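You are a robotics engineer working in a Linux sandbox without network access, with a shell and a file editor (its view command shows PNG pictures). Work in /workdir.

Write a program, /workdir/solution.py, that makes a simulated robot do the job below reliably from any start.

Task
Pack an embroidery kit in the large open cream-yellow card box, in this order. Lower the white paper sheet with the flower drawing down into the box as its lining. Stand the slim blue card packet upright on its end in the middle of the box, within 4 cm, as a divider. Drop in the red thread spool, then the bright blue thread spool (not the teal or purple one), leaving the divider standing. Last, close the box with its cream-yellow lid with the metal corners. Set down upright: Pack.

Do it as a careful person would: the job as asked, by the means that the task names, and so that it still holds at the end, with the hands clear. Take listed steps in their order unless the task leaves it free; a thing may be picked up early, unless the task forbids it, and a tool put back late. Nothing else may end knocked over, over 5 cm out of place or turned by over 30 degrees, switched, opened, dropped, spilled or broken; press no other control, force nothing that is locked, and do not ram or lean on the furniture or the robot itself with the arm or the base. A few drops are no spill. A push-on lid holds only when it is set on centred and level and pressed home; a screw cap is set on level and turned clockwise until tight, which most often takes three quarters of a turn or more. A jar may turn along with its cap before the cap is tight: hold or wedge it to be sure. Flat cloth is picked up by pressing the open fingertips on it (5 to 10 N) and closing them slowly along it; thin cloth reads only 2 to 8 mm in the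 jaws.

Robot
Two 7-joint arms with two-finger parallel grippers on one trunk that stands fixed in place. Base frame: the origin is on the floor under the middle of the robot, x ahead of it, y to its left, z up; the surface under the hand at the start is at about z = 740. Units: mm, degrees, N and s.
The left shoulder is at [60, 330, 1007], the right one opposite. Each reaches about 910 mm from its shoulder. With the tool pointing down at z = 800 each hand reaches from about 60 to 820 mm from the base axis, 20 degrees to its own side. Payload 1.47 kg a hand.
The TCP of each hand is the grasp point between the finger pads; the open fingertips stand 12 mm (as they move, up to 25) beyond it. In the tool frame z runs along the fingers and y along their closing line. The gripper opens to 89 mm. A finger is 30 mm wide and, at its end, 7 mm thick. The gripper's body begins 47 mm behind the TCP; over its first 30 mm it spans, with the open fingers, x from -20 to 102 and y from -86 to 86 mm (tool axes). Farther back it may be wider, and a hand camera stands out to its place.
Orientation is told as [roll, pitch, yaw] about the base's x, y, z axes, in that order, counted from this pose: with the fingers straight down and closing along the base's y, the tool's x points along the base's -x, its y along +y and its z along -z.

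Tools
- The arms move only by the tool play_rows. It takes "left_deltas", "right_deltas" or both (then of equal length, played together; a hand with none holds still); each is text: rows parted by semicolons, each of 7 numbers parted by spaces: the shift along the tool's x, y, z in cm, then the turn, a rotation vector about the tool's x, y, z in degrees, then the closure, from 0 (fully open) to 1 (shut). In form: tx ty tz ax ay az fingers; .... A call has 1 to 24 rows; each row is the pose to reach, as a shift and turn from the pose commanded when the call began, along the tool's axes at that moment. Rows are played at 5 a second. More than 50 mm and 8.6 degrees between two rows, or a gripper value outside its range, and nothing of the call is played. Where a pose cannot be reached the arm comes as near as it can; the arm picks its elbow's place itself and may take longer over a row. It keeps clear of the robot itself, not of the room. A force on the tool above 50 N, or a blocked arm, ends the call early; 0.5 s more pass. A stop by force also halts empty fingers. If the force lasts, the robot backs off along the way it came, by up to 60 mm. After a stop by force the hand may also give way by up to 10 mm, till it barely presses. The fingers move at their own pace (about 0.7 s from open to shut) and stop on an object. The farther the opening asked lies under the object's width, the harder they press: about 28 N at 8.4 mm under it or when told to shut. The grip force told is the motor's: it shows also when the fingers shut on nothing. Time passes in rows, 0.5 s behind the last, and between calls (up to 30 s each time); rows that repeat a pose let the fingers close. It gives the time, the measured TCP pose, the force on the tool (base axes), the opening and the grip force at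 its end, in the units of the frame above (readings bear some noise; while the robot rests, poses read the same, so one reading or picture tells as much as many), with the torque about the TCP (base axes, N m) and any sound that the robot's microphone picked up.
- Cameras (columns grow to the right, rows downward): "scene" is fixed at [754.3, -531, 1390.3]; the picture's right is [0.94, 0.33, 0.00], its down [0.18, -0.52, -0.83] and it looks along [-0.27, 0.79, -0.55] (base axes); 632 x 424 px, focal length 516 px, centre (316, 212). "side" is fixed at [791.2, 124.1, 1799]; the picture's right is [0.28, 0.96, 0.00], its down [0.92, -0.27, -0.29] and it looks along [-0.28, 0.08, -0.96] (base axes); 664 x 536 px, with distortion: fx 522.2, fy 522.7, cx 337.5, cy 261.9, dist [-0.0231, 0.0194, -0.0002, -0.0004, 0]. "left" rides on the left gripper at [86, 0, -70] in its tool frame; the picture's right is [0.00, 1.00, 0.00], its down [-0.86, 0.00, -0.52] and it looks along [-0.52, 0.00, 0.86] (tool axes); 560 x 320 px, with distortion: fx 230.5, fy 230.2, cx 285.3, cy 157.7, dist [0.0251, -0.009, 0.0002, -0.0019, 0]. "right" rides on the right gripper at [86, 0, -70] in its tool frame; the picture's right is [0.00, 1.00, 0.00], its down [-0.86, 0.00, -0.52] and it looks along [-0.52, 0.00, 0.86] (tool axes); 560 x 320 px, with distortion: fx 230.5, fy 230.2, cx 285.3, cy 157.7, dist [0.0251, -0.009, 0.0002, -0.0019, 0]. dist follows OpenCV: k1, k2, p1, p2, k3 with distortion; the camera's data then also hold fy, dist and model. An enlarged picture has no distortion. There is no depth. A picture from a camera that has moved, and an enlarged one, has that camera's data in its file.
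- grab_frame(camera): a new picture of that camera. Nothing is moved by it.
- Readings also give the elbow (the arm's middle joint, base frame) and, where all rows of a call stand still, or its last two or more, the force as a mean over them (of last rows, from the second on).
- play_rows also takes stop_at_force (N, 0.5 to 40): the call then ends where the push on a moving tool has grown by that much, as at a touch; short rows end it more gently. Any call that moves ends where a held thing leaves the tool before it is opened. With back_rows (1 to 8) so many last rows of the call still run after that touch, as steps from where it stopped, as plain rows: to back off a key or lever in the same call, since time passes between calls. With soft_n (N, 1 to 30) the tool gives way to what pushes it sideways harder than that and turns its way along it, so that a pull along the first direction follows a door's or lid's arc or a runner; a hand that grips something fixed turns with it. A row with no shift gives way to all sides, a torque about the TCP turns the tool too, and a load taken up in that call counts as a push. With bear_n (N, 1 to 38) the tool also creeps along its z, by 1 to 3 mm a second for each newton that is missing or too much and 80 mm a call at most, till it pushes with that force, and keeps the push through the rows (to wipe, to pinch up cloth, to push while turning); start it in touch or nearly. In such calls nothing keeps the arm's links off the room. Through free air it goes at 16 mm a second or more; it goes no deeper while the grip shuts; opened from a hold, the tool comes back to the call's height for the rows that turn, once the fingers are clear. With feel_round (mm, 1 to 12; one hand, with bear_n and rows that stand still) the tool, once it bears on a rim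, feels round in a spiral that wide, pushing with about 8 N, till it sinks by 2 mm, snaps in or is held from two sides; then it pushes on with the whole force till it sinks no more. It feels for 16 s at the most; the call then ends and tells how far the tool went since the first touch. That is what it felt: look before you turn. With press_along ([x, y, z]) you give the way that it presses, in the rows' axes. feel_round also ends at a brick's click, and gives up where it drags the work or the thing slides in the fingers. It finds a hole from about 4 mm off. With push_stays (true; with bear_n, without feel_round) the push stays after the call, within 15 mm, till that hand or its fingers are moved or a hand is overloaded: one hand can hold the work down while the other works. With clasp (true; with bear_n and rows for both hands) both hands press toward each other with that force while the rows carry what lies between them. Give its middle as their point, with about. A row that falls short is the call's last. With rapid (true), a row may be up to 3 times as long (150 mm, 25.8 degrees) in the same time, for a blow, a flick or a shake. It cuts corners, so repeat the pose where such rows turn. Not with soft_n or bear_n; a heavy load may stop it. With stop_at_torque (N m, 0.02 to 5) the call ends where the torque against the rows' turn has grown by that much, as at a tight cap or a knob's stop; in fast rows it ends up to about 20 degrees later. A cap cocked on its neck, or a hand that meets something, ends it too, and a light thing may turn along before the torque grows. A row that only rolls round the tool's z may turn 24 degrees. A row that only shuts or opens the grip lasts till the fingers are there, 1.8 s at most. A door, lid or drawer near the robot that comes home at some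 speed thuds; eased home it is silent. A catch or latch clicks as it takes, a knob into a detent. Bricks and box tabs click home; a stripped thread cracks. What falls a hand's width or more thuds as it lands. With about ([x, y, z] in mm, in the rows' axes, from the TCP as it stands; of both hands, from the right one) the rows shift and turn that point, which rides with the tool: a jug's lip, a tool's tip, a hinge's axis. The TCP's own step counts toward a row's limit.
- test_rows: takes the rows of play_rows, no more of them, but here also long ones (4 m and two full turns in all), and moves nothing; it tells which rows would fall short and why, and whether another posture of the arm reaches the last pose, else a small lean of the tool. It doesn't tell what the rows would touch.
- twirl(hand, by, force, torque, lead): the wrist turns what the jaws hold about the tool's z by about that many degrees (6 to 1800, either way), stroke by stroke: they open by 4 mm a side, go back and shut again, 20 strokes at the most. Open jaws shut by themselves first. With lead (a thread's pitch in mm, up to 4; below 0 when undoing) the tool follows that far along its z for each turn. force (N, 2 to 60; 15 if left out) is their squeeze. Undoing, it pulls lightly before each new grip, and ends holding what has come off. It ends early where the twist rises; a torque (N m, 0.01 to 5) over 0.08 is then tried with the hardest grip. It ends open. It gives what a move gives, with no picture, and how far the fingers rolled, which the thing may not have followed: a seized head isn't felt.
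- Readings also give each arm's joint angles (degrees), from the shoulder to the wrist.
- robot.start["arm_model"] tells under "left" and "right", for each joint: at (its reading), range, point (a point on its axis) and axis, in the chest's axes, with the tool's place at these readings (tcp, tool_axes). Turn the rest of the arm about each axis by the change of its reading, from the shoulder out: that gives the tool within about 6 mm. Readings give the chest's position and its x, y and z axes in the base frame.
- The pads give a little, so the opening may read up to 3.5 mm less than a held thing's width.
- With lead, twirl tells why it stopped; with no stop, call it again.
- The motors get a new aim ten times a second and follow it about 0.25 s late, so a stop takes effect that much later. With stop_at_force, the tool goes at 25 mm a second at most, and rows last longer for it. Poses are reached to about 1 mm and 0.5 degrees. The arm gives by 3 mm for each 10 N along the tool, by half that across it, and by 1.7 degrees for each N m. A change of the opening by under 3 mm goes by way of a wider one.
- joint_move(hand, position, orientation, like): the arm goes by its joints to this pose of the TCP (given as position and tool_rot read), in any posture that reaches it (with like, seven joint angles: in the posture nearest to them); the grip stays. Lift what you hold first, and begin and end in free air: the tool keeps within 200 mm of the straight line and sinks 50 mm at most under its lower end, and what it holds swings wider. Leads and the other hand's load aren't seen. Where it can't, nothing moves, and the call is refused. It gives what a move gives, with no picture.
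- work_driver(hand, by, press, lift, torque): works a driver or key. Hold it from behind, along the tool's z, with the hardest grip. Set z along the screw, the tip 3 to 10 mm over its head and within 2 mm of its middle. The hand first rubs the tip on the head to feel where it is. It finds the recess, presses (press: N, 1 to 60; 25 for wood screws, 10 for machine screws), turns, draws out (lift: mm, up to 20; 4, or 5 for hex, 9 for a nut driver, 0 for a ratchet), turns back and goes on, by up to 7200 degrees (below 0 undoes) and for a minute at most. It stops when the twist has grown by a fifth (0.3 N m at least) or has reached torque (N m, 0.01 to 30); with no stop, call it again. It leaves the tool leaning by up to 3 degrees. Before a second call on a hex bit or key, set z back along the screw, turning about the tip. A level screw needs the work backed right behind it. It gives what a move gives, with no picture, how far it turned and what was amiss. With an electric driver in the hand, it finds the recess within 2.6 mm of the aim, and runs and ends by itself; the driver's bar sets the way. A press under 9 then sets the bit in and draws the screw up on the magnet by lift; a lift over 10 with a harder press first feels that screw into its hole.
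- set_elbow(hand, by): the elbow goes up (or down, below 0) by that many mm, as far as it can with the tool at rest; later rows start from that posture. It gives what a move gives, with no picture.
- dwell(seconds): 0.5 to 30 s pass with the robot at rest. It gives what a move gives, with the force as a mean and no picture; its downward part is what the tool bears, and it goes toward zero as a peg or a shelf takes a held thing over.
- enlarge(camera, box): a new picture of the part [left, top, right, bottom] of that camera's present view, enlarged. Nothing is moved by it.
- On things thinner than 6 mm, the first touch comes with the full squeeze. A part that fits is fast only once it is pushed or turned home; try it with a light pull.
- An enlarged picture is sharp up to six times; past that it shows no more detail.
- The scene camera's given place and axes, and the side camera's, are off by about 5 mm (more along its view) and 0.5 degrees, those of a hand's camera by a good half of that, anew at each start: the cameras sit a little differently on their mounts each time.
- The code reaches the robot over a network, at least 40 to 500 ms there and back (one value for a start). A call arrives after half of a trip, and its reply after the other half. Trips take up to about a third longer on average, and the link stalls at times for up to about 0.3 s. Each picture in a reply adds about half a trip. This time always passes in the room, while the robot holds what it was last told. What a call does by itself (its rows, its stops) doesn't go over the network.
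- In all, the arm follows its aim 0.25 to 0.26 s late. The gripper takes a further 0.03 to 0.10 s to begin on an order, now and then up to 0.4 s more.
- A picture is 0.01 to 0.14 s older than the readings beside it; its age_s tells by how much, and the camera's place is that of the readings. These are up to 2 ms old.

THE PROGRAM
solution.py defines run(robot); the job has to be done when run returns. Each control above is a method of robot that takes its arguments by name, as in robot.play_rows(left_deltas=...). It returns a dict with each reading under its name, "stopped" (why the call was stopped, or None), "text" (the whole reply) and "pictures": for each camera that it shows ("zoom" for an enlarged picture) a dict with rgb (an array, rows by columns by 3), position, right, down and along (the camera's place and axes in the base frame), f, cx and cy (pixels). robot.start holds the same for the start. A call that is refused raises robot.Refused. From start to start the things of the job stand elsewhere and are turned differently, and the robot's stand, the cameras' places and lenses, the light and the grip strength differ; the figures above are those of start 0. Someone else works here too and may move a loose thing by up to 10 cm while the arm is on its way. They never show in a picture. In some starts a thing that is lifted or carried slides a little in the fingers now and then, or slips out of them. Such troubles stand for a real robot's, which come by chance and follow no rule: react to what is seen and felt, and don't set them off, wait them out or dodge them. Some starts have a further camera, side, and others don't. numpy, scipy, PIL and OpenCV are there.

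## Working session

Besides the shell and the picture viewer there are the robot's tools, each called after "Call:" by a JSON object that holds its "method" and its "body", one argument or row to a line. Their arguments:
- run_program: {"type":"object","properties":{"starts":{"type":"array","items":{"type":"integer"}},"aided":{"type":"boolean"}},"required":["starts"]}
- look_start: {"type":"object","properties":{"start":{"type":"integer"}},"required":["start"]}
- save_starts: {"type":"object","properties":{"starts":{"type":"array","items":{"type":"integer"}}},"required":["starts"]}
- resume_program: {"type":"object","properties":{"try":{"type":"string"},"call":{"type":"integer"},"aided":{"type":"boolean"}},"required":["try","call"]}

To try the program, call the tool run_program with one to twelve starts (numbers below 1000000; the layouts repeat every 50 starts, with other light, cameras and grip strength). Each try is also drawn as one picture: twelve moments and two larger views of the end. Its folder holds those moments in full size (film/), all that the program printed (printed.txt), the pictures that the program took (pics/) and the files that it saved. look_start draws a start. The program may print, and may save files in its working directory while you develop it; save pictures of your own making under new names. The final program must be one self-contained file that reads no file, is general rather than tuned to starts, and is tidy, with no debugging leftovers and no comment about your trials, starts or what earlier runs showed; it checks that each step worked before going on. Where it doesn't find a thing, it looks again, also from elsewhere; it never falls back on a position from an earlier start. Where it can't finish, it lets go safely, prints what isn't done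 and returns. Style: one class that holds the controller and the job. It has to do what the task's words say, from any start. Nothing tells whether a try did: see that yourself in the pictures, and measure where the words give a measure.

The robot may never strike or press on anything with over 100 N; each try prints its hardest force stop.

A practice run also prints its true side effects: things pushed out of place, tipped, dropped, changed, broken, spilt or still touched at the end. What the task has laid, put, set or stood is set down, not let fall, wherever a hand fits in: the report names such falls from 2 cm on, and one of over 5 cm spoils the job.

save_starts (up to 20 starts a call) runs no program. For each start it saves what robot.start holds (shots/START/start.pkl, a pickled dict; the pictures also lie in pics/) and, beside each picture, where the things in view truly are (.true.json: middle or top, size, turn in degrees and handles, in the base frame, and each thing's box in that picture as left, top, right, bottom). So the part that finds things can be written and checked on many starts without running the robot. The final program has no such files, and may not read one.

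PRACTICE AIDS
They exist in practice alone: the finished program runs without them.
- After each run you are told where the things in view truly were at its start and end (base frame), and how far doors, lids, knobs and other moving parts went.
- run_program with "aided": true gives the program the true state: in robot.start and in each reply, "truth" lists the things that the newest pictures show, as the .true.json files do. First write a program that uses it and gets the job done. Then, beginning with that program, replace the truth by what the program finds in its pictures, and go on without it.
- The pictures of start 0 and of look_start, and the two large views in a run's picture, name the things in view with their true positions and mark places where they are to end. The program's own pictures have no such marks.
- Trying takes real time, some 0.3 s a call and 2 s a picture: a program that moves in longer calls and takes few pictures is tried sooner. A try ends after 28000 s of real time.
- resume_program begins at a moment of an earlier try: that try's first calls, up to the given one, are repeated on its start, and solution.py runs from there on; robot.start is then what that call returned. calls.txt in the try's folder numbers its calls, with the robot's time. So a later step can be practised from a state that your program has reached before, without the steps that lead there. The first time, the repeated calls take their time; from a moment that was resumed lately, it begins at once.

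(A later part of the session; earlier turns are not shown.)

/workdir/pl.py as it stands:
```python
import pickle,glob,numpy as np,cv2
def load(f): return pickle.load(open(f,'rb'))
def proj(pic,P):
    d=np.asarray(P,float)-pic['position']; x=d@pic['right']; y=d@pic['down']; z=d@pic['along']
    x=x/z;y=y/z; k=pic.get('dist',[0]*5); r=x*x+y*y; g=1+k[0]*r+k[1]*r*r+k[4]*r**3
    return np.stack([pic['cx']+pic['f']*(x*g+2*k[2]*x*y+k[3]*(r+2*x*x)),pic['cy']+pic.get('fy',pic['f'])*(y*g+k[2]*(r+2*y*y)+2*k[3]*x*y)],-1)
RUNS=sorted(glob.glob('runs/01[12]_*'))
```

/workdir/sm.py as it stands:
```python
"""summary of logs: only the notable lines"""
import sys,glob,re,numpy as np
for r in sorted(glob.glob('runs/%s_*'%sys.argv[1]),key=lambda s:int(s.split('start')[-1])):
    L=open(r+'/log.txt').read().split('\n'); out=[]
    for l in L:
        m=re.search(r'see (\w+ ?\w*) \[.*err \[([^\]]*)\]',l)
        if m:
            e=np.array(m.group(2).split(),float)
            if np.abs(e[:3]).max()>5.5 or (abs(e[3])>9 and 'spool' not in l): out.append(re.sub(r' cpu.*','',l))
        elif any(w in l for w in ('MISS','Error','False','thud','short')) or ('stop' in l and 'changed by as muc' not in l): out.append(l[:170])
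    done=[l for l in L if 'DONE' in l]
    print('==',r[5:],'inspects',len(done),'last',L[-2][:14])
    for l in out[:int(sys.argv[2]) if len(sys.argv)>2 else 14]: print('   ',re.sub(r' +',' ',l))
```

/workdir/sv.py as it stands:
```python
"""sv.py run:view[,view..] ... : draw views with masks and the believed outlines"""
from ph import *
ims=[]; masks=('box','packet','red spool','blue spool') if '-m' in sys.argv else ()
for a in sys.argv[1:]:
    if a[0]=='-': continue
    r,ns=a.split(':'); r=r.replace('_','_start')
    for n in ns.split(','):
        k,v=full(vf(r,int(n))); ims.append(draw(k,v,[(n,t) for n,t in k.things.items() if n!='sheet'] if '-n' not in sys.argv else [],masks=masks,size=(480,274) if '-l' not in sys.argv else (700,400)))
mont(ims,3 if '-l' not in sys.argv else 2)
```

Call:
{"method": "run_program", "body": {
  "starts": [50,51,52,53,54,55,56,57,58,59,60,61],
  "aided": true
}}

```text
start 50: the program ran to its end; ended at 332 s after 143 calls; force stops 0; side effects: none; picture: runs/046_start50/film.png
truly, at the start (base frame, mm): pattern sheet middle [480.0, 300.0, 740.0]; cream storage box middle [740.0, 220.0, 802.0], turned 0.0 degrees; bead pack middle [566.0, 535.0, 795.0], turned 170.0 degrees; cream storage box top [740.0, 220.0, 744.0], turned 0.0 degrees; thread spool middle [450.0, 450.0, 755.0], turned -105.0 degrees; thread spool middle [450.0, 530.0, 755.0], turned -105.0 degrees; cream storage box lid middle [430.0, 0.0, 835.0], turned 0.0 degrees; archive box lid middle [430.0, 0.0, 806.0], turned 0.0 degrees; archive box middle [430.0, 0.0, 778.0], turned 0.0 degrees
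truly, at the end (base frame, mm): pattern sheet middle [737.0, 228.0, 747.0]; cream storage box middle [749.0, 228.0, 802.0], turned 0.0 degrees; bead pack middle [748.0, 215.0, 799.0], turned 180.0 degrees; cream storage box top [749.0, 228.0, 744.0], turned 0.0 degrees; thread spool middle [714.0, 148.0, 759.0], turned 15.0 degrees; thread spool middle [735.0, 321.0, 759.0], turned -15.0 degrees; cream storage box lid middle [748.0, 228.0, 851.0], turned 0.0 degrees
truly, parts that move: teal iron dial turns from 0 (shut) to 270 (open) degrees: 0 at the start, 0 to 0 on the way, 0 at the end
end t 331.5 calls 143

start 51: the program ran to its end; ended at 337 s after 138 calls; force stops 0; side effects: none; picture: runs/046_start51/film.png
truly, at the start (base frame, mm): pattern sheet middle [480.0, 250.0, 740.0]; cream storage box middle [729.0, 134.0, 802.0], turned 13.0 degrees; bead pack middle [428.0, 536.0, 795.0], turned 161.0 degrees; cream storage box top [729.0, 134.0, 744.0], turned 13.0 degrees; thread spool middle [450.0, 400.0, 755.0], turned -105.0 degrees; thread spool middle [450.0, 480.0, 755.0], turned -105.0 degrees; cream storage box lid middle [430.0, -50.0, 835.0], turned 0.0 degrees; archive box lid middle [430.0, -50.0, 806.0], turned 0.0 degrees; archive box middle [430.0, -50.0, 778.0], turned 0.0 degrees
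truly, at the end (base frame, mm): pattern sheet middle [723.0, 140.0, 749.0]; cream storage box middle [736.0, 144.0, 802.0], turned 13.0 degrees; bead pack middle [739.0, 129.0, 799.0], turned -167.0 degrees; cream storage box top [736.0, 144.0, 744.0], turned 13.0 degrees; thread spool middle [710.0, 233.0, 759.0], turned -11.0 degrees; thread spool middle [818.0, 189.0, 759.0], turned -179.0 degrees; cream storage box lid middle [736.0, 143.0, 851.0], turned 13.0 degrees; lint roller middle [610.0, 660.0, 766.0], turned -85.0 degrees
truly, parts that move: teal iron dial turns from 0 (shut) to 270 (open) degrees: 0 at the start, 0 to 0 on the way, 0 at the end
end t 337.1 calls 138

start 52: the program ran to its end; ended at 671 s after 286 calls; force stops 0; side effects: none; picture: runs/046_start52/film.png
truly, at the start (base frame, mm): pattern sheet middle [480.0, 200.0, 740.0]; cream storage box middle [741.0, 58.0, 802.0], turned 0.0 degrees; bead pack middle [493.0, 566.0, 795.0], turned 110.0 degrees; cream storage box top [741.0, 58.0, 744.0], turned 0.0 degrees; thread spool middle [450.0, 350.0, 755.0], turned -105.0 degrees; thread spool middle [450.0, 430.0, 755.0], turned -105.0 degrees; cream storage box lid middle [430.0, -100.0, 835.0], turned 0.0 degrees; archive box lid middle [430.0, -100.0, 806.0], turned 0.0 degrees; archive box middle [430.0, -100.0, 778.0], turned 0.0 degrees
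truly, at the end (base frame, mm): pattern sheet middle [737.0, 62.0, 748.0]; cream storage box middle [749.0, 63.0, 802.0], turned 0.0 degrees; bead pack middle [750.0, 45.0, 799.0], turned 170.0 degrees; cream storage box top [749.0, 63.0, 744.0], turned 0.0 degrees; thread spool middle [738.0, 163.0, 759.0], turned -46.0 degrees; thread spool middle [665.0, 141.0, 759.0], turned 0.0 degrees; cream storage box lid middle [749.0, 63.0, 851.0], turned -1.0 degrees; lint roller middle [610.0, 610.0, 766.0], turned -85.0 degrees
truly, parts that move: teal iron dial turns from 0 (shut) to 270 (open) degrees: 0 at the start, 0 to 0 on the way, 0 at the end
end t 671.0 calls 286

start 53: the program ran to its end; ended at 356 s after 138 calls; force stops 0; side effects: none; picture: runs/046_start53/film.png
truly, at the start (base frame, mm): pattern sheet middle [430.0, 300.0, 740.0]; cream storage box middle [694.0, 172.0, 802.0], turned -6.0 degrees; bead pack middle [317.0, 538.0, 795.0], turned 60.0 degrees; cream storage box top [694.0, 172.0, 744.0], turned -6.0 degrees; thread spool middle [400.0, 450.0, 755.0], turned -105.0 degrees; thread spool middle [400.0, 530.0, 755.0], turned -105.0 degrees; cream storage box lid middle [380.0, 0.0, 835.0], turned 0.0 degrees; archive box lid middle [380.0, 0.0, 806.0], turned 0.0 degrees; archive box middle [380.0, 0.0, 778.0], turned 0.0 degrees; lint roller middle [560.0, 710.0, 766.0], turned -85.0 degrees
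truly, at the end (base frame, mm): pattern sheet middle [687.0, 178.0, 748.0]; cream storage box middle [701.0, 177.0, 802.0], turned -5.0 degrees; bead pack middle [701.0, 160.0, 799.0], turned -5.0 degrees; cream storage box top [701.0, 177.0, 744.0], turned -5.0 degrees; thread spool middle [695.0, 95.0, 759.0], turned -4.0 degrees; thread spool middle [710.0, 265.0, 759.0], turned 175.0 degrees; cream storage box lid middle [701.0, 178.0, 851.0], turned -6.0 degrees; lint roller middle [560.0, 710.0, 766.0], turned -85.0 degrees
truly, parts that move: teal iron dial turns from 0 (shut) to 270 (open) degrees: 0 at the start, 0 to 0 on the way, 0 at the end
end t 355.5 calls 138

start 54: the program ran to its end; ended at 422 s after 178 calls; force stops 0; side effects: none; picture: runs/046_start54/film.png
truly, at the start (base frame, mm): pattern sheet middle [430.0, 300.0, 740.0]; cream storage box middle [660.0, 212.0, 802.0], turned -176.0 degrees; bead pack middle [490.0, 554.0, 795.0], turned -163.0 degrees; cream storage box top [660.0, 212.0, 744.0], turned -176.0 degrees; thread spool middle [400.0, 450.0, 755.0], turned -105.0 degrees; thread spool middle [400.0, 530.0, 755.0], turned -105.0 degrees; cream storage box lid middle [380.0, 0.0, 835.0], turned 0.0 degrees; archive box lid middle [380.0, 0.0, 806.0], turned 0.0 degrees; archive box middle [380.0, 0.0, 778.0], turned 0.0 degrees
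truly, at the end (base frame, mm): pattern sheet middle [679.0, 221.0, 748.0]; cream storage box middle [669.0, 219.0, 802.0], turned -176.0 degrees; bead pack middle [674.0, 205.0, 799.0], turned 94.0 degrees; cream storage box top [669.0, 219.0, 744.0], turned -176.0 degrees; thread spool middle [644.0, 123.0, 759.0], turned 4.0 degrees; thread spool middle [660.0, 321.0, 759.0], turned 3.0 degrees; cream storage box lid middle [669.0, 220.0, 851.0], turned 4.0 degrees; lint roller middle [560.0, 710.0, 766.0], turned -85.0 degrees
truly, parts that move: teal iron dial turns from 0 (shut) to 270 (open) degrees: 0 at the start, 0 to 0 on the way, 0 at the end
end t 421.3 calls 178

start 55: the program ran to its end; ended at 324 s after 153 calls; force stops 0; side effects: none; picture: runs/046_start55/film.png
truly, at the start (base frame, mm): pattern sheet middle [480.0, 250.0, 740.0]; cream storage box middle [755.0, 142.0, 802.0], turned -176.0 degrees; bead pack middle [660.0, 473.0, 795.0], turned 117.0 degrees; cream storage box top [755.0, 142.0, 744.0], turned -176.0 degrees; thread spool middle [450.0, 400.0, 755.0], turned -105.0 degrees; thread spool middle [450.0, 480.0, 755.0], turned -105.0 degrees; cream storage box lid middle [430.0, -50.0, 835.0], turned 0.0 degrees; archive box lid middle [430.0, -50.0, 806.0], turned 0.0 degrees; archive box middle [430.0, -50.0, 778.0], turned 0.0 degrees
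truly, at the end (base frame, mm): pattern sheet middle [757.0, 147.0, 749.0]; cream storage box middle [765.0, 149.0, 802.0], turned -175.0 degrees; bead pack middle [759.0, 136.0, 799.0], turned 3.0 degrees; cream storage box top [765.0, 149.0, 744.0], turned -175.0 degrees; thread spool middle [759.0, 238.0, 759.0], turned -11.0 degrees; thread spool middle [663.0, 219.0, 759.0], turned -175.0 degrees; cream storage box lid middle [766.0, 150.0, 851.0], turned 5.0 degrees; lint roller middle [610.0, 660.0, 766.0], turned -85.0 degrees
truly, parts that move: teal iron dial turns from 0 (shut) to 270 (open) degrees: 0 at the start, 0 to 0 on the way, 0 at the end
end t 324.5 calls 153

start 56: the program ran to its end; ended at 291 s after 113 calls; force stops 0; side effects: none; picture: runs/046_start56/film.png
truly, at the start (base frame, mm): pattern sheet middle [430.0, 250.0, 740.0]; cream storage box middle [710.0, 131.0, 802.0], turned -179.0 degrees; bead pack middle [480.0, 507.0, 795.0], turned -162.0 degrees; cream storage box top [710.0, 131.0, 744.0], turned -179.0 degrees; thread spool middle [400.0, 400.0, 755.0], turned -105.0 degrees; thread spool middle [400.0, 480.0, 755.0], turned -105.0 degrees; cream storage box lid middle [380.0, -50.0, 835.0], turned 0.0 degrees; archive box lid middle [380.0, -50.0, 806.0], turned 0.0 degrees; archive box middle [380.0, -50.0, 778.0], turned 0.0 degrees; lint roller middle [560.0, 660.0, 766.0], turned -85.0 degrees; sponge middle [650.0, 610.0, 756.0]
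truly, at the end (base frame, mm): pattern sheet middle [715.0, 131.0, 759.0]; cream storage box middle [710.0, 131.0, 802.0], turned -179.0 degrees; bead pack middle [708.0, 111.0, 799.0], turned -179.0 degrees; cream storage box top [710.0, 131.0, 744.0], turned -179.0 degrees; thread spool middle [718.0, 214.0, 759.0], turned -30.0 degrees; thread spool middle [427.0, 248.0, 755.0], turned 11.0 degrees; cream storage box lid middle [380.0, -50.0, 835.0], turned 0.0 degrees; archive box lid middle [380.0, -50.0, 806.0], turned 0.0 degrees; archive box middle [380.0, -50.0, 778.0], turned 0.0 degrees
truly, parts that move: teal iron dial turns from 0 (shut) to 270 (open) degrees: 0 at the start, 0 to 0 on the way, 0 at the end
Stopped: the box does not stay in one place. Not done: blue spool, lid.
end t 290.9 calls 113

start 57: the program ran to its end; ended at 310 s after 141 calls; force stops 0; side effects: none; picture: runs/046_start57/film.png
truly, at the start (base frame, mm): pattern sheet middle [480.0, 250.0, 740.0]; cream storage box middle [740.0, 170.0, 802.0], turned 0.0 degrees; bead pack middle [561.0, 188.0, 795.0], turned -39.0 degrees; cream storage box top [740.0, 170.0, 744.0], turned 0.0 degrees; thread spool middle [450.0, 400.0, 755.0], turned -105.0 degrees; thread spool middle [450.0, 480.0, 755.0], turned -105.0 degrees; cream storage box lid middle [430.0, -50.0, 835.0], turned 0.0 degrees; archive box lid middle [430.0, -50.0, 806.0], turned 0.0 degrees; archive box middle [430.0, -50.0, 778.0], turned 0.0 degrees; lint roller middle [610.0, 660.0, 766.0], turned -85.0 degrees
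truly, at the end (base frame, mm): pattern sheet middle [734.0, 176.0, 750.0]; cream storage box middle [748.0, 176.0, 802.0], turned 0.0 degrees; bead pack middle [750.0, 162.0, 799.0], turned 0.0 degrees; cream storage box top [748.0, 176.0, 744.0], turned 0.0 degrees; thread spool middle [711.0, 281.0, 759.0], turned -28.0 degrees; thread spool middle [783.0, 260.0, 759.0], turned -45.0 degrees; cream storage box lid middle [748.0, 177.0, 851.0], turned 0.0 degrees; lint roller middle [610.0, 660.0, 766.0], turned -85.0 degrees
truly, parts that move: teal iron dial turns from 0 (shut) to 270 (open) degrees: 0 at the start, 0 to 0 on the way, 0 at the end
end t 309.4 calls 141

start 58: the program ran to its end; ended at 326 s after 144 calls; force stops 0; side effects: none; picture: runs/046_start58/film.png
truly, at the start (base frame, mm): pattern sheet middle [380.0, 300.0, 740.0]; cream storage box middle [636.0, 159.0, 802.0], turned 177.0 degrees; bead pack middle [586.0, 497.0, 795.0], turned -71.0 degrees; cream storage box top [636.0, 159.0, 744.0], turned 177.0 degrees; thread spool middle [350.0, 450.0, 755.0], turned -105.0 degrees; thread spool middle [350.0, 530.0, 755.0], turned -105.0 degrees; cream storage box lid middle [330.0, 0.0, 835.0], turned 0.0 degrees; archive box lid middle [330.0, 0.0, 806.0], turned 0.0 degrees; archive box middle [330.0, 0.0, 778.0], turned 0.0 degrees
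truly, at the end (base frame, mm): pattern sheet middle [628.0, 167.0, 747.0]; cream storage box middle [643.0, 165.0, 802.0], turned 177.0 degrees; bead pack middle [643.0, 150.0, 799.0], turned -4.0 degrees; cream storage box top [643.0, 165.0, 744.0], turned 177.0 degrees; thread spool middle [638.0, 86.0, 759.0], turned -4.0 degrees; thread spool middle [644.0, 254.0, 759.0], turned -3.0 degrees; cream storage box lid middle [644.0, 165.0, 851.0], turned -3.0 degrees; lint roller middle [510.0, 710.0, 766.0], turned -85.0 degrees
truly, parts that move: teal iron dial turns from 0 (shut) to 270 (open) degrees: 0 at the start, 0 to 0 on the way, 0 at the end
end t 326.3 calls 144

start 59: the program ran to its end; ended at 337 s after 152 calls; force stops 0; side effects: none; picture: runs/046_start59/film.png
truly, at the start (base frame, mm): pattern sheet middle [430.0, 200.0, 740.0]; cream storage box middle [679.0, 151.0, 802.0], turned 95.0 degrees; bead pack middle [424.0, 570.0, 795.0], turned -133.0 degrees; cream storage box top [679.0, 151.0, 744.0], turned 95.0 degrees; thread spool middle [400.0, 350.0, 755.0], turned -105.0 degrees; thread spool middle [400.0, 430.0, 755.0], turned -105.0 degrees; cream storage box lid middle [380.0, -100.0, 835.0], turned 0.0 degrees; archive box lid middle [380.0, -100.0, 806.0], turned 0.0 degrees; archive box middle [380.0, -100.0, 778.0], turned 0.0 degrees; lint roller middle [560.0, 610.0, 766.0], turned -85.0 degrees
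truly, at the end (base frame, mm): pattern sheet middle [680.0, 167.0, 749.0]; cream storage box middle [684.0, 159.0, 802.0], turned 96.0 degrees; bead pack middle [699.0, 163.0, 799.0], turned -84.0 degrees; cream storage box top [684.0, 159.0, 744.0], turned 96.0 degrees; thread spool middle [788.0, 171.0, 759.0], turned -87.0 degrees; thread spool middle [604.0, 118.0, 759.0], turned 126.0 degrees; cream storage box lid middle [684.0, 158.0, 851.0], turned 96.0 degrees; lint roller middle [560.0, 610.0, 766.0], turned -85.0 degrees; sponge middle [650.0, 560.0, 756.0]
truly, parts that move: teal iron dial turns from 0 (shut) to 270 (open) degrees: 0 at the start, 0 to 0 on the way, 0 at the end
end t 336.9 calls 152

start 60: the program ran to its end; ended at 316 s after 138 calls; force stops 0; side effects: none; picture: runs/046_start60/film.png
truly, at the start (base frame, mm): pattern sheet middle [480.0, 250.0, 740.0]; cream storage box middle [769.0, 189.0, 802.0], turned 180.0 degrees; bead pack middle [600.0, 477.0, 795.0], turned -110.0 degrees; cream storage box top [769.0, 189.0, 744.0], turned 180.0 degrees; thread spool middle [450.0, 400.0, 755.0], turned -105.0 degrees; thread spool middle [450.0, 480.0, 755.0], turned -105.0 degrees; cream storage box lid middle [430.0, -50.0, 835.0], turned 0.0 degrees; archive box lid middle [430.0, -50.0, 806.0], turned 0.0 degrees; archive box middle [430.0, -50.0, 778.0], turned 0.0 degrees; lint roller middle [610.0, 660.0, 766.0], turned -85.0 degrees; sponge middle [700.0, 610.0, 756.0]
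truly, at the end (base frame, mm): pattern sheet middle [770.0, 195.0, 749.0]; cream storage box middle [780.0, 196.0, 802.0], turned 180.0 degrees; bead pack middle [787.0, 177.0, 799.0], turned 178.0 degrees; cream storage box top [780.0, 196.0, 744.0], turned 180.0 degrees; thread spool middle [773.0, 290.0, 759.0], turned -29.0 degrees; thread spool middle [710.0, 307.0, 759.0], turned 106.0 degrees; cream storage box lid middle [781.0, 196.0, 851.0], turned 0.0 degrees; lint roller middle [610.0, 660.0, 766.0], turned -85.0 degrees
truly, parts that move: teal iron dial turns from 0 (shut) to 270 (open) degrees: 0 at the start, 0 to 0 on the way, 0 at the end
end t 316.0 calls 138

start 61: the program ran to its end; ended at 328 s after 141 calls; force stops 0; side effects: none; picture: runs/046_start61/film.png
truly, at the start (base frame, mm): pattern sheet middle [430.0, 250.0, 740.0]; cream storage box middle [690.0, 170.0, 802.0], turned 0.0 degrees; bead pack middle [524.0, 502.0, 795.0], turned -145.0 degrees; cream storage box top [690.0, 170.0, 744.0], turned 0.0 degrees; thread spool middle [400.0, 400.0, 755.0], turned -105.0 degrees; thread spool middle [400.0, 480.0, 755.0], turned -105.0 degrees; cream storage box lid middle [380.0, -50.0, 835.0], turned 0.0 degrees; archive box lid middle [380.0, -50.0, 806.0], turned 0.0 degrees; archive box middle [380.0, -50.0, 778.0], turned 0.0 degrees
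truly, at the end (base frame, mm): pattern sheet middle [686.0, 177.0, 748.0]; cream storage box middle [698.0, 178.0, 802.0], turned 0.0 degrees; bead pack middle [697.0, 162.0, 799.0], turned 180.0 degrees; cream storage box top [698.0, 178.0, 744.0], turned 0.0 degrees; thread spool middle [697.0, 96.0, 759.0], turned -180.0 degrees; thread spool middle [695.0, 266.0, 759.0], turned 0.0 degrees; cream storage box lid middle [698.0, 178.0, 851.0], turned 0.0 degrees; lint roller middle [560.0, 660.0, 766.0], turned -85.0 degrees
truly, parts that move: teal iron dial turns from 0 (shut) to 270 (open) degrees: 0 at the start, 0 to 0 on the way, 0 at the end
end t 327.5 calls 141
```

```bash
cd /workdir && python sm.py 046 10; for r in runs/046_*; do echo $r $(grep "TRUE packet" $r/log.txt | tail -1); done
```

```text
== 046_start50 inspects 4 last  328.5 #142 se
     118.4 #44 MISS box [9]
== 046_start51 inspects 4 last  333.4 #137 se
     21.1 #9 MISS packet [1, 2, 3]
== 046_start52 inspects 10 last  667.1 #285 se
     23.4 #11 see lid [1, 2, 3] [ 429.6 -105.7 835. ] 0 m 0.81 s 0.64 err [-0.4 -5.7 0. -0.3]
     77.9 #27 MISS box [6]
     127.3 #46 stop stopped in row 8 (left hand): the held thing left the tool; the comman [494.6 560.1 993.1] [ 0.6 0.5 -0.4] open 0.1
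     127.3 #46 text heard: thud
     132.1 #48 MISS packet [10]
     173.6 #65 stop stopped in row 15 (left hand): the held thing left the tool; the comma [632.7 258.4 990.5] [-0.1 -1.5 0.7] open 0.0
     176.3 #67 MISS packet [14]
     181.2 #70 MISS packet [15]
     187.2 #74 MISS packet [16]
     195.4 #78 MISS packet [17]
== 046_start53 inspects 4 last  351.9 #137 se
== 046_start54 inspects 5 last  417.7 #177 se
     121.9 #42 stop stopped in row 13 (left hand): the held thing left the tool; the comma [613.1 294. 988.3] [ 0. -1.1 -0.9] open 0.2
     121.9 #42 text heard: thud
     123.6 #44 MISS packet [9]
     127.5 #47 MISS packet [10]
     133.9 #51 MISS packet [11]
     143.4 #55 MISS packet [12]
     148.8 #59 MISS packet [13]
     296.6 #117 MISS box [23]
== 046_start55 inspects 4 last  320.7 #152 se
     19.1 #9 MISS packet [1, 2, 3]
     33.1 #12 MISS packet [4]
     36.0 #15 MISS packet [5]
     40.1 #19 MISS packet [6]
     215.4 #91 MISS box [18]
== 046_start56 inspects 3 last  281.6 #108   
     19.1 #9 see box [1, 2, 3] [709.5 123.5 802. ] 1 m 0.67 s 0.92 err [-0.5 -7.5 0. 0.3]
     62.0 #25 see box [6] [714.3 125.3 802. ] 1 m 0.49 s 0.31 err [ 4.3 -5.7 0. -0.1]
     168.8 #71 see packet [13] [708.2 104.6 799. ] 181 m 0.78 s 1.0 err [ 0.2 -6.4 0. -0.3]
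     197.0 #81 see box [15] [716.7 131.9 802. ] 0 m 0.76 s 0.38 err [ 6.7 0.9 0. -0.6]
     206.5 #83 MISS box [16]
     215.9 #87 see box [18] [716.5 131.9 802. ] 0 m 0.77 s 0.38 err [ 6.5 0.9 0. -0.6]
     225.0 #89 MISS box [19]
     234.2 #93 see box [21] [716.8 131.6 802. ] 0 m 0.81 s 0.38 err [ 6.8 0.6 0. -0.6]
     243.5 #95 MISS box [22]
     252.5 #99 see box [24] [716.6 131.3 802. ] 0 m 0.8 s 0.38 err [ 6.6 0.3 0. -0.6]
== 046_start57 inspects 4 last  306.4 #140 se
     63.9 #25 MISS box [6]
== 046_start58 inspects 4 last  323.0 #143 se
     36.3 #12 MISS red spool [1, 2, 3]
     76.4 #29 MISS box [7]
== 046_start59 inspects 4 last  333.5 #151 se
     20.1 #10 see lid [1, 2, 3] [381.6 -92.1 835. ] 0 m 0.61 s 0.57 err [1.6 7.9 0. 0.5]
     165.6 #63 MISS box [12]
     321.6 #145 stop stopped in row 4 (right hand): the held thing left the tool; the comma [639.1 291.4 867.5] [-0.6 0.3 0.1] open 63.5
== 046_start60 inspects 4 last  313.0 #137 se
== 046_start61 inspects 4 last  323.8 #140 se
runs/046_start50 303.8 #126 TRUE packet [748. 215. 799.] 180.0 tilt 0
runs/046_start51 306.5 #121 TRUE packet [739. 128. 799.] -167.0 tilt 0
runs/046_start52 640.7 #270 TRUE packet [749. 44. 799.] 170.0 tilt 0
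runs/046_start53 324.5 #121 TRUE packet [701. 160. 799.] -5.0 tilt 0
runs/046_start54 390.8 #161 TRUE packet [673. 205. 799.] 94.0 tilt 0
runs/046_start55 310.4 #147 TRUE packet [759. 136. 799.] 3.0 tilt 0
runs/046_start56 114.7 #46 TRUE packet [709. 111. 799.] -179.0 tilt 0
runs/046_start57 282.7 #125 TRUE packet [750. 161. 799.] 0.0 tilt 0
runs/046_start58 301.1 #128 TRUE packet [643. 149. 799.] -4.0 tilt 0
runs/046_start59 308.8 #134 TRUE packet [699. 162. 799.] -84.0 tilt 0
runs/046_start60 289.8 #122 TRUE packet [786. 177. 799.] 178.0 tilt 0
runs/046_start61 299.1 #124 TRUE packet [697. 162. 799.] 180.0 tilt 0
```

```bash
cd /workdir && grep -v "carry" runs/046_start56/log.txt | sed 's/ cpu.*//' | tail -60 | cut -c1-190
```

```text
 168.8 #71  plan grasp the blue spool [403.6 476.  767.3] head 24 lean 0 gap 66.0 cost 0.64 room 99.0
 174.3 #74 see blue spool [14] [403.5 475.8 755. ] 204 m 0.78 s 1.0 err [ 3.5 -4.2  0.  -0.2]
 184.6 #77    TRUE blue spool [402. 476. 755.] 24 tilt 90
 188.7 #79    TRUE blue spool [404. 476. 978.] 24 tilt 90
 188.7 #79  plan put the blue spool into the box [681.9  45.6 774.3] head 91 lean 0 gap 0 cost 9.32 room 7.33
 197.0 #80    TRUE blue spool [683.  45. 977.] 24 tilt 88
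 197.0 #81 see box [15] [716.7 131.9 802. ] 0 m 0.76 s 0.38 err [ 6.7  0.9  0.  -0.6]
 197.0 #81  plan put the blue spool into the box [776.2 197.3 800.8] head 15 lean 15 gap 0 cost 15.66 room 11.1
 206.5 #82    TRUE blue spool [778. 198. 975.] 24 tilt 106
 206.5 #83 MISS box [16]
 209.6 #84    TRUE blue spool [ 668.  148. 1105.] 24 tilt 111
 209.6 #85 see box [17] [710.8 126.  802. ] 1 m 0.9 s 0.76 err [ 0.8 -5.   0.  -0.2]
 209.6 #85  plan put the blue spool into the box [682.   45.6 774.3] head 91 lean 0 gap 0 cost 9.22 room 7.38
 215.9 #86    TRUE blue spool [683.  45. 978.] 24 tilt 88
 215.9 #87 see box [18] [716.5 131.9 802. ] 0 m 0.77 s 0.38 err [ 6.5  0.9  0.  -0.6]
 215.9 #87  plan put the blue spool into the box [776.  197.3 800.8] head 15 lean 15 gap 0 cost 15.66 room 11.1
 225.0 #88    TRUE blue spool [780. 196. 973.] 24 tilt 106
 225.0 #89 MISS box [19]
 227.3 #90    TRUE blue spool [ 669.  147. 1099.] 24 tilt 111
 227.3 #91 see box [20] [710.6 125.6 802. ] 1 m 0.9 s 0.76 err [ 0.6 -5.4  0.  -0.2]
 227.3 #91  plan put the blue spool into the box [681.7  45.2 774.3] head 91 lean 0 gap 0 cost 9.99 room 6.99
 234.2 #92    TRUE blue spool [683.  43. 977.] 24 tilt 88
 234.2 #93 see box [21] [716.8 131.6 802. ] 0 m 0.81 s 0.38 err [ 6.8  0.6  0.  -0.6]
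 234.2 #93  plan put the blue spool into the box [776.3 197.1 800.8] head 15 lean 15 gap 0 cost 15.66 room 11.1
 243.5 #94    TRUE blue spool [780. 199. 973.] 24 tilt 106
 243.5 #95 MISS box [22]
 245.9 #96    TRUE blue spool [ 667.  145. 1099.] 24 tilt 111
 245.9 #97 see box [23] [710.4 126.  802. ] 1 m 0.9 s 0.76 err [ 0.4 -5.   0.  -0.2]
 245.9 #97  plan put the blue spool into the box [681.6  45.5 774.3] head 91 lean 0 gap 0 cost 9.3 room 7.32
 252.5 #98    TRUE blue spool [684.  44. 975.] 24 tilt 87
 252.5 #99 see box [24] [716.6 131.3 802. ] 0 m 0.8 s 0.38 err [ 6.6  0.3  0.  -0.6]
 252.5 #99  plan put the blue spool into the box [687.4  36.  808.8] head -90 lean 15 gap 0 cost 15.32 room 9.41
 263.5 #100    TRUE blue spool [688.  34. 973.] 24 tilt 104
 264.5 #102 MISS box [25]
 268.2 #103    TRUE blue spool [ 665.  148. 1100.] 24 tilt 111
 268.2 #104 see box [26] [710.5 125.8 802. ] 1 m 0.91 s 0.76 err [ 0.5 -5.2  0.  -0.2]
 268.2 #104 Traceback (most recent call last):
  File "solution.py", line 1204, in work
    self.pack()
    ~~~~~~~~~^^
  File "solution.py", line 1187, in pack
    self.drop_spool(name)
    ~~~~~~~~~~~~~~~^^^^^^
  File "solution.py", line 1296, in drop_spool
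    s.cur=n; super().drop_spool(n)
             ~~~~~~~~~~~~~~~~~~^^^
  File "solution.py", line 978, in drop_spool
    self.lower_into_box(lambda: self.plan_drop(name, grasp), 20, lambda: self.holds(grasp))
    ~~~~~~~~~~~~~~~~~~~^^^^^^^^^^^^^^^^^^^^^^^^^^^^^^^^^^^^^^^^^^^^^^^^^^^^^^^^^^^^^^^^^^^^
  File "solution.py", line 788, in lower_into_box
    place = self.hover("box", plan)
  File "solution.py", line 749, in hover
    raise RuntimeError("the %s does not stay in one place" % name)
RuntimeError: the box does not stay in one place

 271.5 #105    TRUE blue spool [427. 247. 972.] 24 tilt 90
 272.6 #106    TRUE blue spool [426. 246. 938.] 24 tilt 90
 278.0 #107    TRUE blue spool [425. 248. 816.] 24 tilt 90
 281.6 #108    TRUE blue spool [428. 247. 755.] 24 tilt 90
 281.6 #108   stop stopped in row 15 (left hand): the force on the tool changed by as muc [432.6 247.  772. ] [ 0.2 -0.2  1. ] open 29.7
```

```bash
cd /workdir && for r in runs/04[56]_*; do echo $r $(grep calib $r/log.txt | sed 's/.*calib//' | cut -c1-110| tr -s ' '| tr '\n' '|'); done; cat ph.py; grep -v carry runs/046_start56/log.txt | sed 's/ cpu.*//' | head -48 | cut -c1-150 | tr -s ' '
```

```text
runs/045_start19 [2.7 1.7 0. 0.8] [ 2.7 0.9 0. -0.3] [ 0.9 2.2 0.9 -0. 0. -0. ] [-0. -0. -0. -0. 0. 0.]| [ 1.9 -0.4 0. 0.5] [ 0.4 -0.3 0. 0.1] [ 2.9 2.4 0.3 -0. -0. 0.2] [-0.8 -1.2 1. 0. -0.1 -0.3]|
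runs/045_start22 [-0. -2. 0. -0.3] [-1.6 -1.2 0. -0.4] [-1.4 2.4 0.2 0.2 -0.2 0.3] [-0. 0. 0. -0. 0. 0.]| [-0.6 -1.3 0. -0.2] [-1.1 0.1 0. 0.2] [-1.7 1.5 0.1 0.1 -0.2 0.3] [-1.1 0.6 -6.5 0.1 -0.1 -0. ]|
runs/045_start23 [ 2.5 -0.1 0. -0.4] [ 1.4 0.1 0. -0.2] [ 1.1 1.2 5.1 0.1 -0. 0.2] [-0. 0. 0. -0. 0. 0.]| [ 2.2 0.7 0. -0.5] [ 1.1 0. 0. -0.1] [ 0.7 1.5 5.1 0.1 -0. 0.2] [-0.7 1.4 -0.9 -0.3 -0.1 -0.1]|
runs/045_start25 [ 1.1 -1.1 0. 0.3] [ 0.8 -0.2 0. -0.3] [ 0.7 2.2 -2.8 0.2 0. 0.2] [-0. -0. -0. 0. 0. 0.]| [ 2.1 -0.6 0. 0.1] [ 1. -0.8 0. 0. ] [-0. 2.3 -3.3 0.2 0. 0.1] [-0.5 -0.2 -1. -0. -0. -0.1]|
runs/045_start32 [-0. -0.6 0. 0.6] [-0.2 -0.5 0. -0.2] [ 1.4 0.7 -1.8 0. -0.1 0. ] [-0. -0. -0. 0. 0. 0.]| [-0.1 -0.8 0. 0.6] [-0.9 -1. 0. 0.1] [ 1. 0.7 -2.3 0.1 -0. -0. ] [ 0.6 -0.8 1.7 -0.1 -0. 0. ]|
runs/045_start33 [ 2.6 -0.4 0. -0.3] [ 1.2 0.5 0. -0.4] [-0.3 1.9 -3.1 -0.1 0.2 0.3] [ 0. -0. -0. -0. 0. 0.]| [2.7 1.2 0. 0. ] [1.2 1. 0. 0.1] [-1.2 1.9 -3.3 -0. 0.2 0.2] [ 2.4 -1.2 1.9 -0.1 0.1 0. ]|
runs/045_start34 [ 0.9 2.2 0. -0.1] [ 0.5 1.7 0. -0.2] [ 1.2 -0.3 -4.8 0.1 -0.1 -0. ] [0. 0. 0. 0. 0. 0.]| [-0.9 -0.5 0. -0.3] [-1.7 0.4 0. 0.1] [ 4.1 0.8 -4. 0.1 -0.2 0.1] [-1.1 0.3 -2.6 -0.1 -0.1 0. ]|
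runs/045_start35 [-2.2 0.1 0. -0.5] [-3.1 1.7 0. -0.5] [-0.2 1.1 -0.7 -0. -0.3 -0.1] [ 0. 0. -0. -0. 0. 0.]| [-1.8 -0.3 0. -0.6] [-2.4 -0.2 0. -0.1] [ 0.1 1.2 -1.3 0. -0.3 -0.2] [-0. -1.3 -6.9 -0.1 0. 0.3]|
runs/045_start36 [-0. -0.6 0. -0.2] [-2. -0.7 0. -0.5] [-0.9 1.2 -3.8 0. -0. 0.1] [-0. 0. -0. -0. 0. 0.]| [-1.6 -0.1 0. -0.3] [-1.9 0.9 0. 0.1] [-1.5 1.4 -2.8 -0. 0. 0.1] [-0.8 2.7 7.7 -0.2 -0.1 0. ]|
runs/045_start37 [0.5 1. 0. 0.3] [ 0.4 1.7 0. -0.4] [ 0. 0.1 0.9 -0.1 -0.2 -0.3] [-0. -0. 0. -0. 0. 0.]| [-0.4 -0.4 0. -0.7] [-2. 0.3 0. -0.2] [ 2.3 1. 1. -0. -0.3 -0.2] [-1.3 1.4 4. -0.1 -0.1 0.1]|
runs/045_start38 [ 3.1 -0.9 0. 0.2] [ 0.5 -2.8 0. -0.3] [ 3.8 0. 0.1 0.3 -0.1 -0.2] [ 0. -0. -0. -0. 0. 0.]| [-0.9 -0.7 0. 0.1] [-1.6 -0.2 0. -0. ] [ 4.6 2.7 1.7 0.3 -0.1 -0.1] [-0.2 1.1 -4.3 -0.2 -0.2 -0. ]|
runs/045_start39 [1.5 0.1 0. 0.2] [ 0.5 -0.5 0. -0.7] [ 2.5 1.4 2.5 0.2 -0.1 -0.4] [-0. -0. 0. -0. 0. 0.]| [-0.3 0.1 0. -0.4] [-1.3 0.6 0. -0.1] [ 3.2 2.6 3.1 0.2 -0.1 -0.3] [-0.4 2.9 -0.9 -0. -0.1 0. ]|
runs/046_start50 [0.2 2.4 0. 0.2] [-0.1 1.3 0. -0. ] [ 1.4 3.3 -6.9 0. -0.3 -0.1] [ 0. -0. -0. -0. 0. 0.]| [-1. 0.8 0. 0.1] [-1.7 0.5 0. 0.2] [ 2.2 3.2 -6.6 -0.1 -0.3 0. ] [ 1. 2.2 0.9 -0.3 -0.1 0.1]|
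runs/046_start51 [ 1.5 -1.6 0. 0.1] [-0.9 -1.2 0. -0.4] [ 2.1 0.5 2.9 0.1 0.1 -0.1] [0. 0. 0. 0. 0. 0.]| [0.4 0.3 0. 0.2] [-0.7 0.8 0. 0.1] [ 0.7 0.9 3.6 0. 0.2 -0.2] [ 1.5 -0.7 -3.7 -0. -0. 0. ]|
runs/046_start52 [-0.5 -2.9 0. -0.5] [-3.5 -2.7 0. -0.2] [-0.4 2.9 3.7 -0.2 0. -0. ] [ 0. -0. -0. 0. 0. 0.]| [-1.2 -1.6 0. 0.6] [-1.4 -0.7 0. 0.2] [-1.4 1.9 3.6 -0.2 0. -0.1] [ 0.9 2.5 -3.1 -0.3 -0.1 0.1]|
runs/046_start53 [ 1.8 -0.8 0. 0.3] [ 1.7 -0.4 0. -0.1] [-0.8 2.5 -0.3 -0.1 0. 0.2] [-0. -0. 0. -0. 0. 0.]| [ 0.2 -0.8 0. 0.4] [0.2 0.2 0. 0.1] [-0.6 3.5 0.2 -0.1 0. 0.2] [ 0.4 -0.5 2.4 -0. -0. -0. ]|
runs/046_start54 [0.8 0. 0. 0. ] [ 1.2 0.2 0. -0.4] [ 1.1 -0.6 0.2 0. -0.1 -0.1] [ 0. -0. -0. -0. 0. 0.]| [ 0.2 -0.2 0. -0.2] [-0.4 0.1 0. 0.1] [ 1.5 -0.2 0.3 0. -0.1 -0.1] [ 0. -0.9 -5.9 -0.1 -0. -0. ]|
runs/046_start55 [ 0.4 -1.9 0. 0.5] [-2.4 -1.4 0. -0.3] [ 0.1 1.8 -0.4 -0.1 0.2 0.1] [-0. 0. -0. -0. 0. 0.]| [-0.3 -0.4 0. 0.5] [-1.6 -0.1 0. 0.3] [-1.2 1.6 -0. -0.2 0.2 -0. ] [-0.3 1.8 0.5 -0.1 -0.2 -0.1]|
runs/046_start56 [ 1.4 -5.5 0. -0.2] [-1.3 -3.4 0. -0.6] [ 1.2 1.9 -6.5 0.1 -0.1 -0.1] [ 0. -0. 0. 0. 0. 0.]|
runs/046_start57 [1. 0.8 0. 0.1] [-0.9 -0.1 0. -0.3] [ 0.4 1.6 1.5 0.1 -0.1 0.1] [ 0. -0. 0. -0. 0. 0.]| [-0.8 -0.5 0. -0.1] [-1.1 -0.2 0. -0. ] [ 1.2 0.9 2. -0. -0.1 0.2] [ 2.1 0.5 -1.5 -0.2 -0. 0. ]|
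runs/046_start58 [-1.1 0.1 0. -0.4] [-1.2 1.3 0. -0.2] [ 0.9 2.2 -1.7 -0.1 -0.3 -0.2] [ 0. 0. -0. -0. 0. 0.]| [-1.1 -0.4 0. -0.3] [-1.7 0.3 0. 0.2] [ 1.2 2.4 -2. -0. -0.3 -0.2] [ 0.8 2.1 6.1 -0.3 -0. 0.2]|
runs/046_start59 [1.4 0.9 0. 0.1] [-0.4 1.6 0. -0.4] [ 1.2 1.3 -6.3 0.1 -0. 0.1] [ 0. 0. -0. -0. 0. 0.]| [ 2.3 0.5 0. -0. ] [ 1.3 -0.6 0. 0. ] [ 1.5 -0.9 -7.1 0. -0. 0.1] [-0.6 1.5 -1.9 -0.2 -0.2 -0. ]|
runs/046_start60 [ 0.7 -0.4 0. 0. ] [-1.7 -0.9 0. -0.3] [ 1.4 0.8 2. 0.2 -0.2 -0.1] [ 0. 0. -0. 0. 0. 0.]| [-0. 0.1 0. 0. ] [-1.1 0.5 0. 0.1] [ 1. 0.2 2.5 0.1 -0.3 -0.1] [-1.6 -0.3 -1.2 -0.1 -0.3 -0.2]|
runs/046_start61 [0.1 1.1 0. 0.1] [-0.3 0.8 0. -0.4] [ 1.9 1.1 -0.6 0. 0. -0.1] [-0. -0. -0. 0. 0. 0.]| [-1.1 0.7 0. -0. ] [-1.3 0.4 0. 0.1] [ 2.7 1.4 -0.4 0. 0. -0. ] [ 2.5 0.1 5. -0.2 0.1 0.1]|
import glob,pickle,time,sys,numpy as np,cv2
exec(''.join(open(f).read() for f in sorted(glob.glob('/workdir/src/*.py'))),globals())
from pl import load
np.set_printoptions(precision=1,suppress=True,linewidth=200)
ST=load('/workdir/shots/0/start.pkl')
def new(): return KitPacker(Record(start=ST))
def getview(k,f):
    d=load(f); k.carrying=d.get("carrying", "x" if "_box_" in f else None)
    d=load(f); k.state.update(d['state']); v=k.view(d['cam'],d['pic']); v.truth={n:Record(**t) for n,t in d['truth'].items()}; v.tag=f.split('_start')[-1][:-4]; v.state=d['state']; return v
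def files(r,pat): return sorted(glob.glob(r+'/v*_'+pat+'*.pkl'))
RUNS=sorted(glob.glob('runs/01[12]_*'))
def err(t,T,per=180): return np.r_[t.p-T.p,wrapped(t.yaw-T.yaw,per)]
def draw(k,v,things=(),size=(480,274),masks=('box','packet','red spool','blue spool','sheet')):
    im=(v.rgb*(0.5+0.5*v.free[...,None]))[:,:,::-1].astype(np.uint8).copy()
    for n,c in zip(('box','packet','red spool','blue spool','sheet'),((0,200,0),(255,255,0),(255,0,255),(0,255,255),(0,0,255))):
        if n in masks:
            m=k.layer(v,n)>0.5; im[m]=(im[m]*0.4+np.array(c)*0.6).astype(np.uint8)
    for n,t in things:
        for u in k.project(v,t.p+k.outline(v,n,t)[0]@t.R.T): cv2.circle(im,tuple(np.round(u).astype(int)),1,(0,0,255),-1)
    im=cv2.resize(im,size,interpolation=cv2.INTER_AREA); cv2.putText(im,v.tag,(3,12),0,0.4,(0,0,255),1); return im
def mont(ims,n):
    while len(ims)%n: ims.append(ims[0]*0)
    cv2.imwrite('/workdir/m.png',np.vstack([np.hstack(ims[i:i+n]) for i in range(0,len(ims),n)]))
def full(f):
    """controller in the state it had when the view was taken"""
    d=load(f); k=new(); k.mount=d['mount']; k.white=d['white']; k.things={n:Record(**t) for n,t in d['things'].items()}
    k.tolerance=2.0 if k.things else 4.0
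    return k,getview(k,f)
def vf(r,n): return glob.glob('runs/%s/v%02d_*.pkl'%(r,n))[0]
 0.0 #0 TRUE sheet [430. 249.8 740. ] 4.09 tilt 1.0
 0.0 #0 TRUE box [710. 131. 802.] -179.0 tilt 0
 0.0 #0 TRUE packet [480. 507. 795.] -162.0 tilt 0
 0.0 #0 TRUE lid [380. -50. 835.] 0.0 tilt 0
 0.0 #0 TRUE red spool [400. 400. 755.] 24 tilt 90
 0.0 #0 TRUE blue spool [400. 480. 755.] 24 tilt 90
 19.1 #9 see box [1, 2, 3] [709.5 123.5 802. ] 1 m 0.67 s 0.92 err [-0.5 -7.5 0. 0.3]
 19.1 #9 see lid [1, 2, 3] [379.4 -49.6 835. ] -1 m 0.61 s 0.62 err [-0.6 0.4 0. -0.6]
 19.1 #9 calib [ 1.4 -5.5 0. -0.2] [-1.3 -3.4 0. -0.6] [ 1.2 1.9 -6.5 0.1 -0.1 -0.1] [ 0. -0. 0. 0. 0. 0.]
 19.1 #9 see sheet [1, 2, 3] [430.9 247.4 740. ] 3 m 0.64 s 1.0 err [ 0.9 -2.4 0. -0.7]
 19.1 #9 see packet [1, 2, 3] [482.1 503.5 795. ] 20 m 0.85 s 1.0 err [ 2.1 -3.5 0. 2.4]
 32.9 #12 see packet [4] [483.1 502.8 795. ] 18 m 0.9 s 1.0 err [ 3.1 -4.2 0. 0. ]
 32.9 #12 see red spool [1, 2, 3] [403.2 396.1 755. ] 25 m 0.83 s 1.0 err [ 3.2 -3.9 0. 0.7]
 32.9 #12 see blue spool [1, 2, 3] [403.6 476. 755. ] 24 m 0.79 s 1.0 err [ 3.6 -4. 0. -0. ]
 32.9 #12 plan pinch the sheet [427.3 307.3 760.8] head 3 lean 0 gap 66 cost 0.0 room 23.46
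 38.8 #16 see sheet [5] [429.8 244.5 740. ] 3 m 0.7 s 1.0 err [-0.2 -5.2 0. -1.4]
 48.6 #19 stop stopped in row 5 (left hand): the force on the tool changed by as much [426.8 305. 760.1] [ 0. -0.3 1. ] open 66.5
 54.1 #21 TRUE sheet [463.5 272.5 742. ] 27.73 tilt 49.0
 55.7 #22 TRUE sheet [446. 270.8 747. ] 45.34 tilt 60.0
 55.7 #22 pinch 66 True 3.3
 58.8 #23 TRUE sheet [447. 269.8 977. ] 45.34 tilt 63.0
 58.8 #23 plan lower the sheet into the box [695.7 175.3 781. ] head 1 lean 0 gap None cost 1.32 room 17.0
 62.0 #24 TRUE sheet [716.8 140.8 977. ] 42.95 tilt 62.0
 62.0 #25 TRUE sheet [716.2 139.2 974. ] 42.31 tilt 63.0
 62.0 #25 see box [6] [714.3 125.3 802. ] 1 m 0.49 s 0.31 err [ 4.3 -5.7 0. -0.1]
 64.0 #26 TRUE sheet [716.2 74. 911. ] 41.95 tilt 66.0
 69.4 #27 TRUE sheet [719.2 113.5 790. ] 35.48 tilt 77.0
 72.9 #28 TRUE sheet [717.2 138.2 747. ] 31.76 tilt 58.0
 75.7 #29 TRUE sheet [727. 123.8 744. ] 22.3 tilt 58.0
 82.0 #33 see box [7] [710.7 125.9 802. ] 1 m 0.9 s 0.79 err [ 0.7 -5.1 0. -0.2]
 82.0 #33 lined True
 82.0 #33 DONE ['sheet'] [-25 21 54 81 -21 66 12]
 82.0 #33 plan grasp the packet [482.3 502.5 833. ] head 18 lean 5 gap 56.0 cost 0.17 room 58.82
 86.6 #36 see packet [8] [482.8 502.7 795. ] 198 m 0.87 s 1.0 err [ 2.8 -4.3 0. -0. ]
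 96.5 #39 TRUE packet [481. 503. 795.] -162.0 tilt 0
 99.7 #41 TRUE packet [480. 502. 952.] -162.0 tilt 0
 99.7 #41 plan set the packet down [710. 111.9 849. ] head 1 lean 5 gap 0 cost 0.0 room 58.02
 105.0 #42 TRUE packet [713. 114. 950.] -179.0 tilt 1
 105.0 #43 see box [9] [712.1 125.9 802. ] 1 m 0.83 s 0.69 err [ 2.1 -5.1 0. -0.4]
 107.2 #44 TRUE packet [711. 112. 915.] -180.0 tilt 0
 112.0 #45 TRUE packet [708. 113. 812.] -179.0 tilt 0
 114.7 #46 TRUE sheet [726.5 119. 744. ] 21.8 tilt 66.0
 114.7 #46 TRUE packet [709. 111. 799.] -179.0 tilt 0
 114.7 #46 stop stopped in row 10 (left hand): the force on the tool changed by as muc [710.2 110.8 837.9] [-0.5 -0.2 0.4] open 19.7
 123.4 #52 see box [10] [711. 125.9 802. ] 1 m 0.9 s 0.82 err [ 1. -5.1 0. -0.3]
 123.4 #52 see packet [10] [708.4 105.6 799. ] 180 m 0.81 s 1.0 err [ 0.4 -5.4 0. -1. ]
 123.4 #52 DONE ['packet', 'sheet'] [-28 22 59 81 -24 66 14]
 123.4 #52 plan grasp the red spool [403.2 396.1 767.3] head 25 lean 0 gap 56.0 cost 2.65 room 15.64
```

```bash
cd /workdir && python sv.py -n 046_56:5,6,7,10,15,16,17,25 && for r in runs/04[56]_*; do echo $r $(grep " pinch [0-9]" $r/log.txt | sed 's/.*pinch//') $(grep "TRUE sheet" $r/log.txt | tail -1 | sed 's/.*TRUE//'); done
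```

```text
runs/045_start19 66 True 1.3 sheet [700.5 109.8 744. ] 86.02 tilt 19.0
runs/045_start22 66 True 1.8 sheet [691.2 69.2 744. ] 75.72 tilt 27.0
runs/045_start23 66 True 1.6 sheet [655.8 241. 744. ] 86.21 tilt 26.0
runs/045_start25 66 True 1.5 sheet [645.2 169.2 744. ] 82.27 tilt 16.0
runs/045_start32 66 True 1.5 sheet [656.5 215. 744. ] 82.38 tilt 15.0
runs/045_start33 66 True 1.7 sheet [711. 113.2 744. ] 80.86 tilt 15.0
runs/045_start34 66 True 1.6 sheet [684.2 179.2 744. ] 26.17 tilt 40.0
runs/045_start35 66 True 1.8 sheet [626.2 158.8 744. ] 21.21 tilt 22.0
runs/045_start36 66 True 1.5 sheet [718.5 141.8 744. ] 85.99 tilt 16.0
runs/045_start37 66 True 1.6 sheet [649.2 185.2 744. ] 73.59 tilt 16.0
runs/045_start38 66 True 1.7 sheet [762.5 164.8 746. ] 23.56 tilt 36.0
runs/045_start39 66 True 1.4 sheet [668.5 141.2 744. ] 75.15 tilt 15.0
runs/046_start50 66 True 1.6 sheet [736.2 226.5 744. ] 88.59 tilt 21.0
runs/046_start51 66 True 1.7 sheet [723. 137.8 744. ] 10.58 tilt 25.0
runs/046_start52 66 True 1.6 sheet [736.8 60. 744. ] 88.17 tilt 24.0
runs/046_start53 66 True 1.5 sheet [686.8 176.5 744. ] 82.13 tilt 23.0
runs/046_start54 66 True 5.2 sheet [678.2 219.8 744. ] 22.51 tilt 20.0
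runs/046_start55 66 True 1.9 sheet [756.8 145.5 744. ] -0.58 tilt 34.0
runs/046_start56 66 True 3.3 sheet [726.5 119. 744. ] 21.8 tilt 66.0
runs/046_start57 66 True 1.2 sheet [730.8 170.5 744. ] -6.93 tilt 41.0
runs/046_start58 66 True 1.7 sheet [627.8 166.2 744. ] 84.15 tilt 21.0
runs/046_start59 66 True 1.7 sheet [682.2 165.8 744. ] 23.36 tilt 27.0
runs/046_start60 66 True 1.5 sheet [769. 193. 744.] 87.94 tilt 29.0
runs/046_start61 66 True 1.5 sheet [685.5 175.2 744. ] -0.28 tilt 24.0
```

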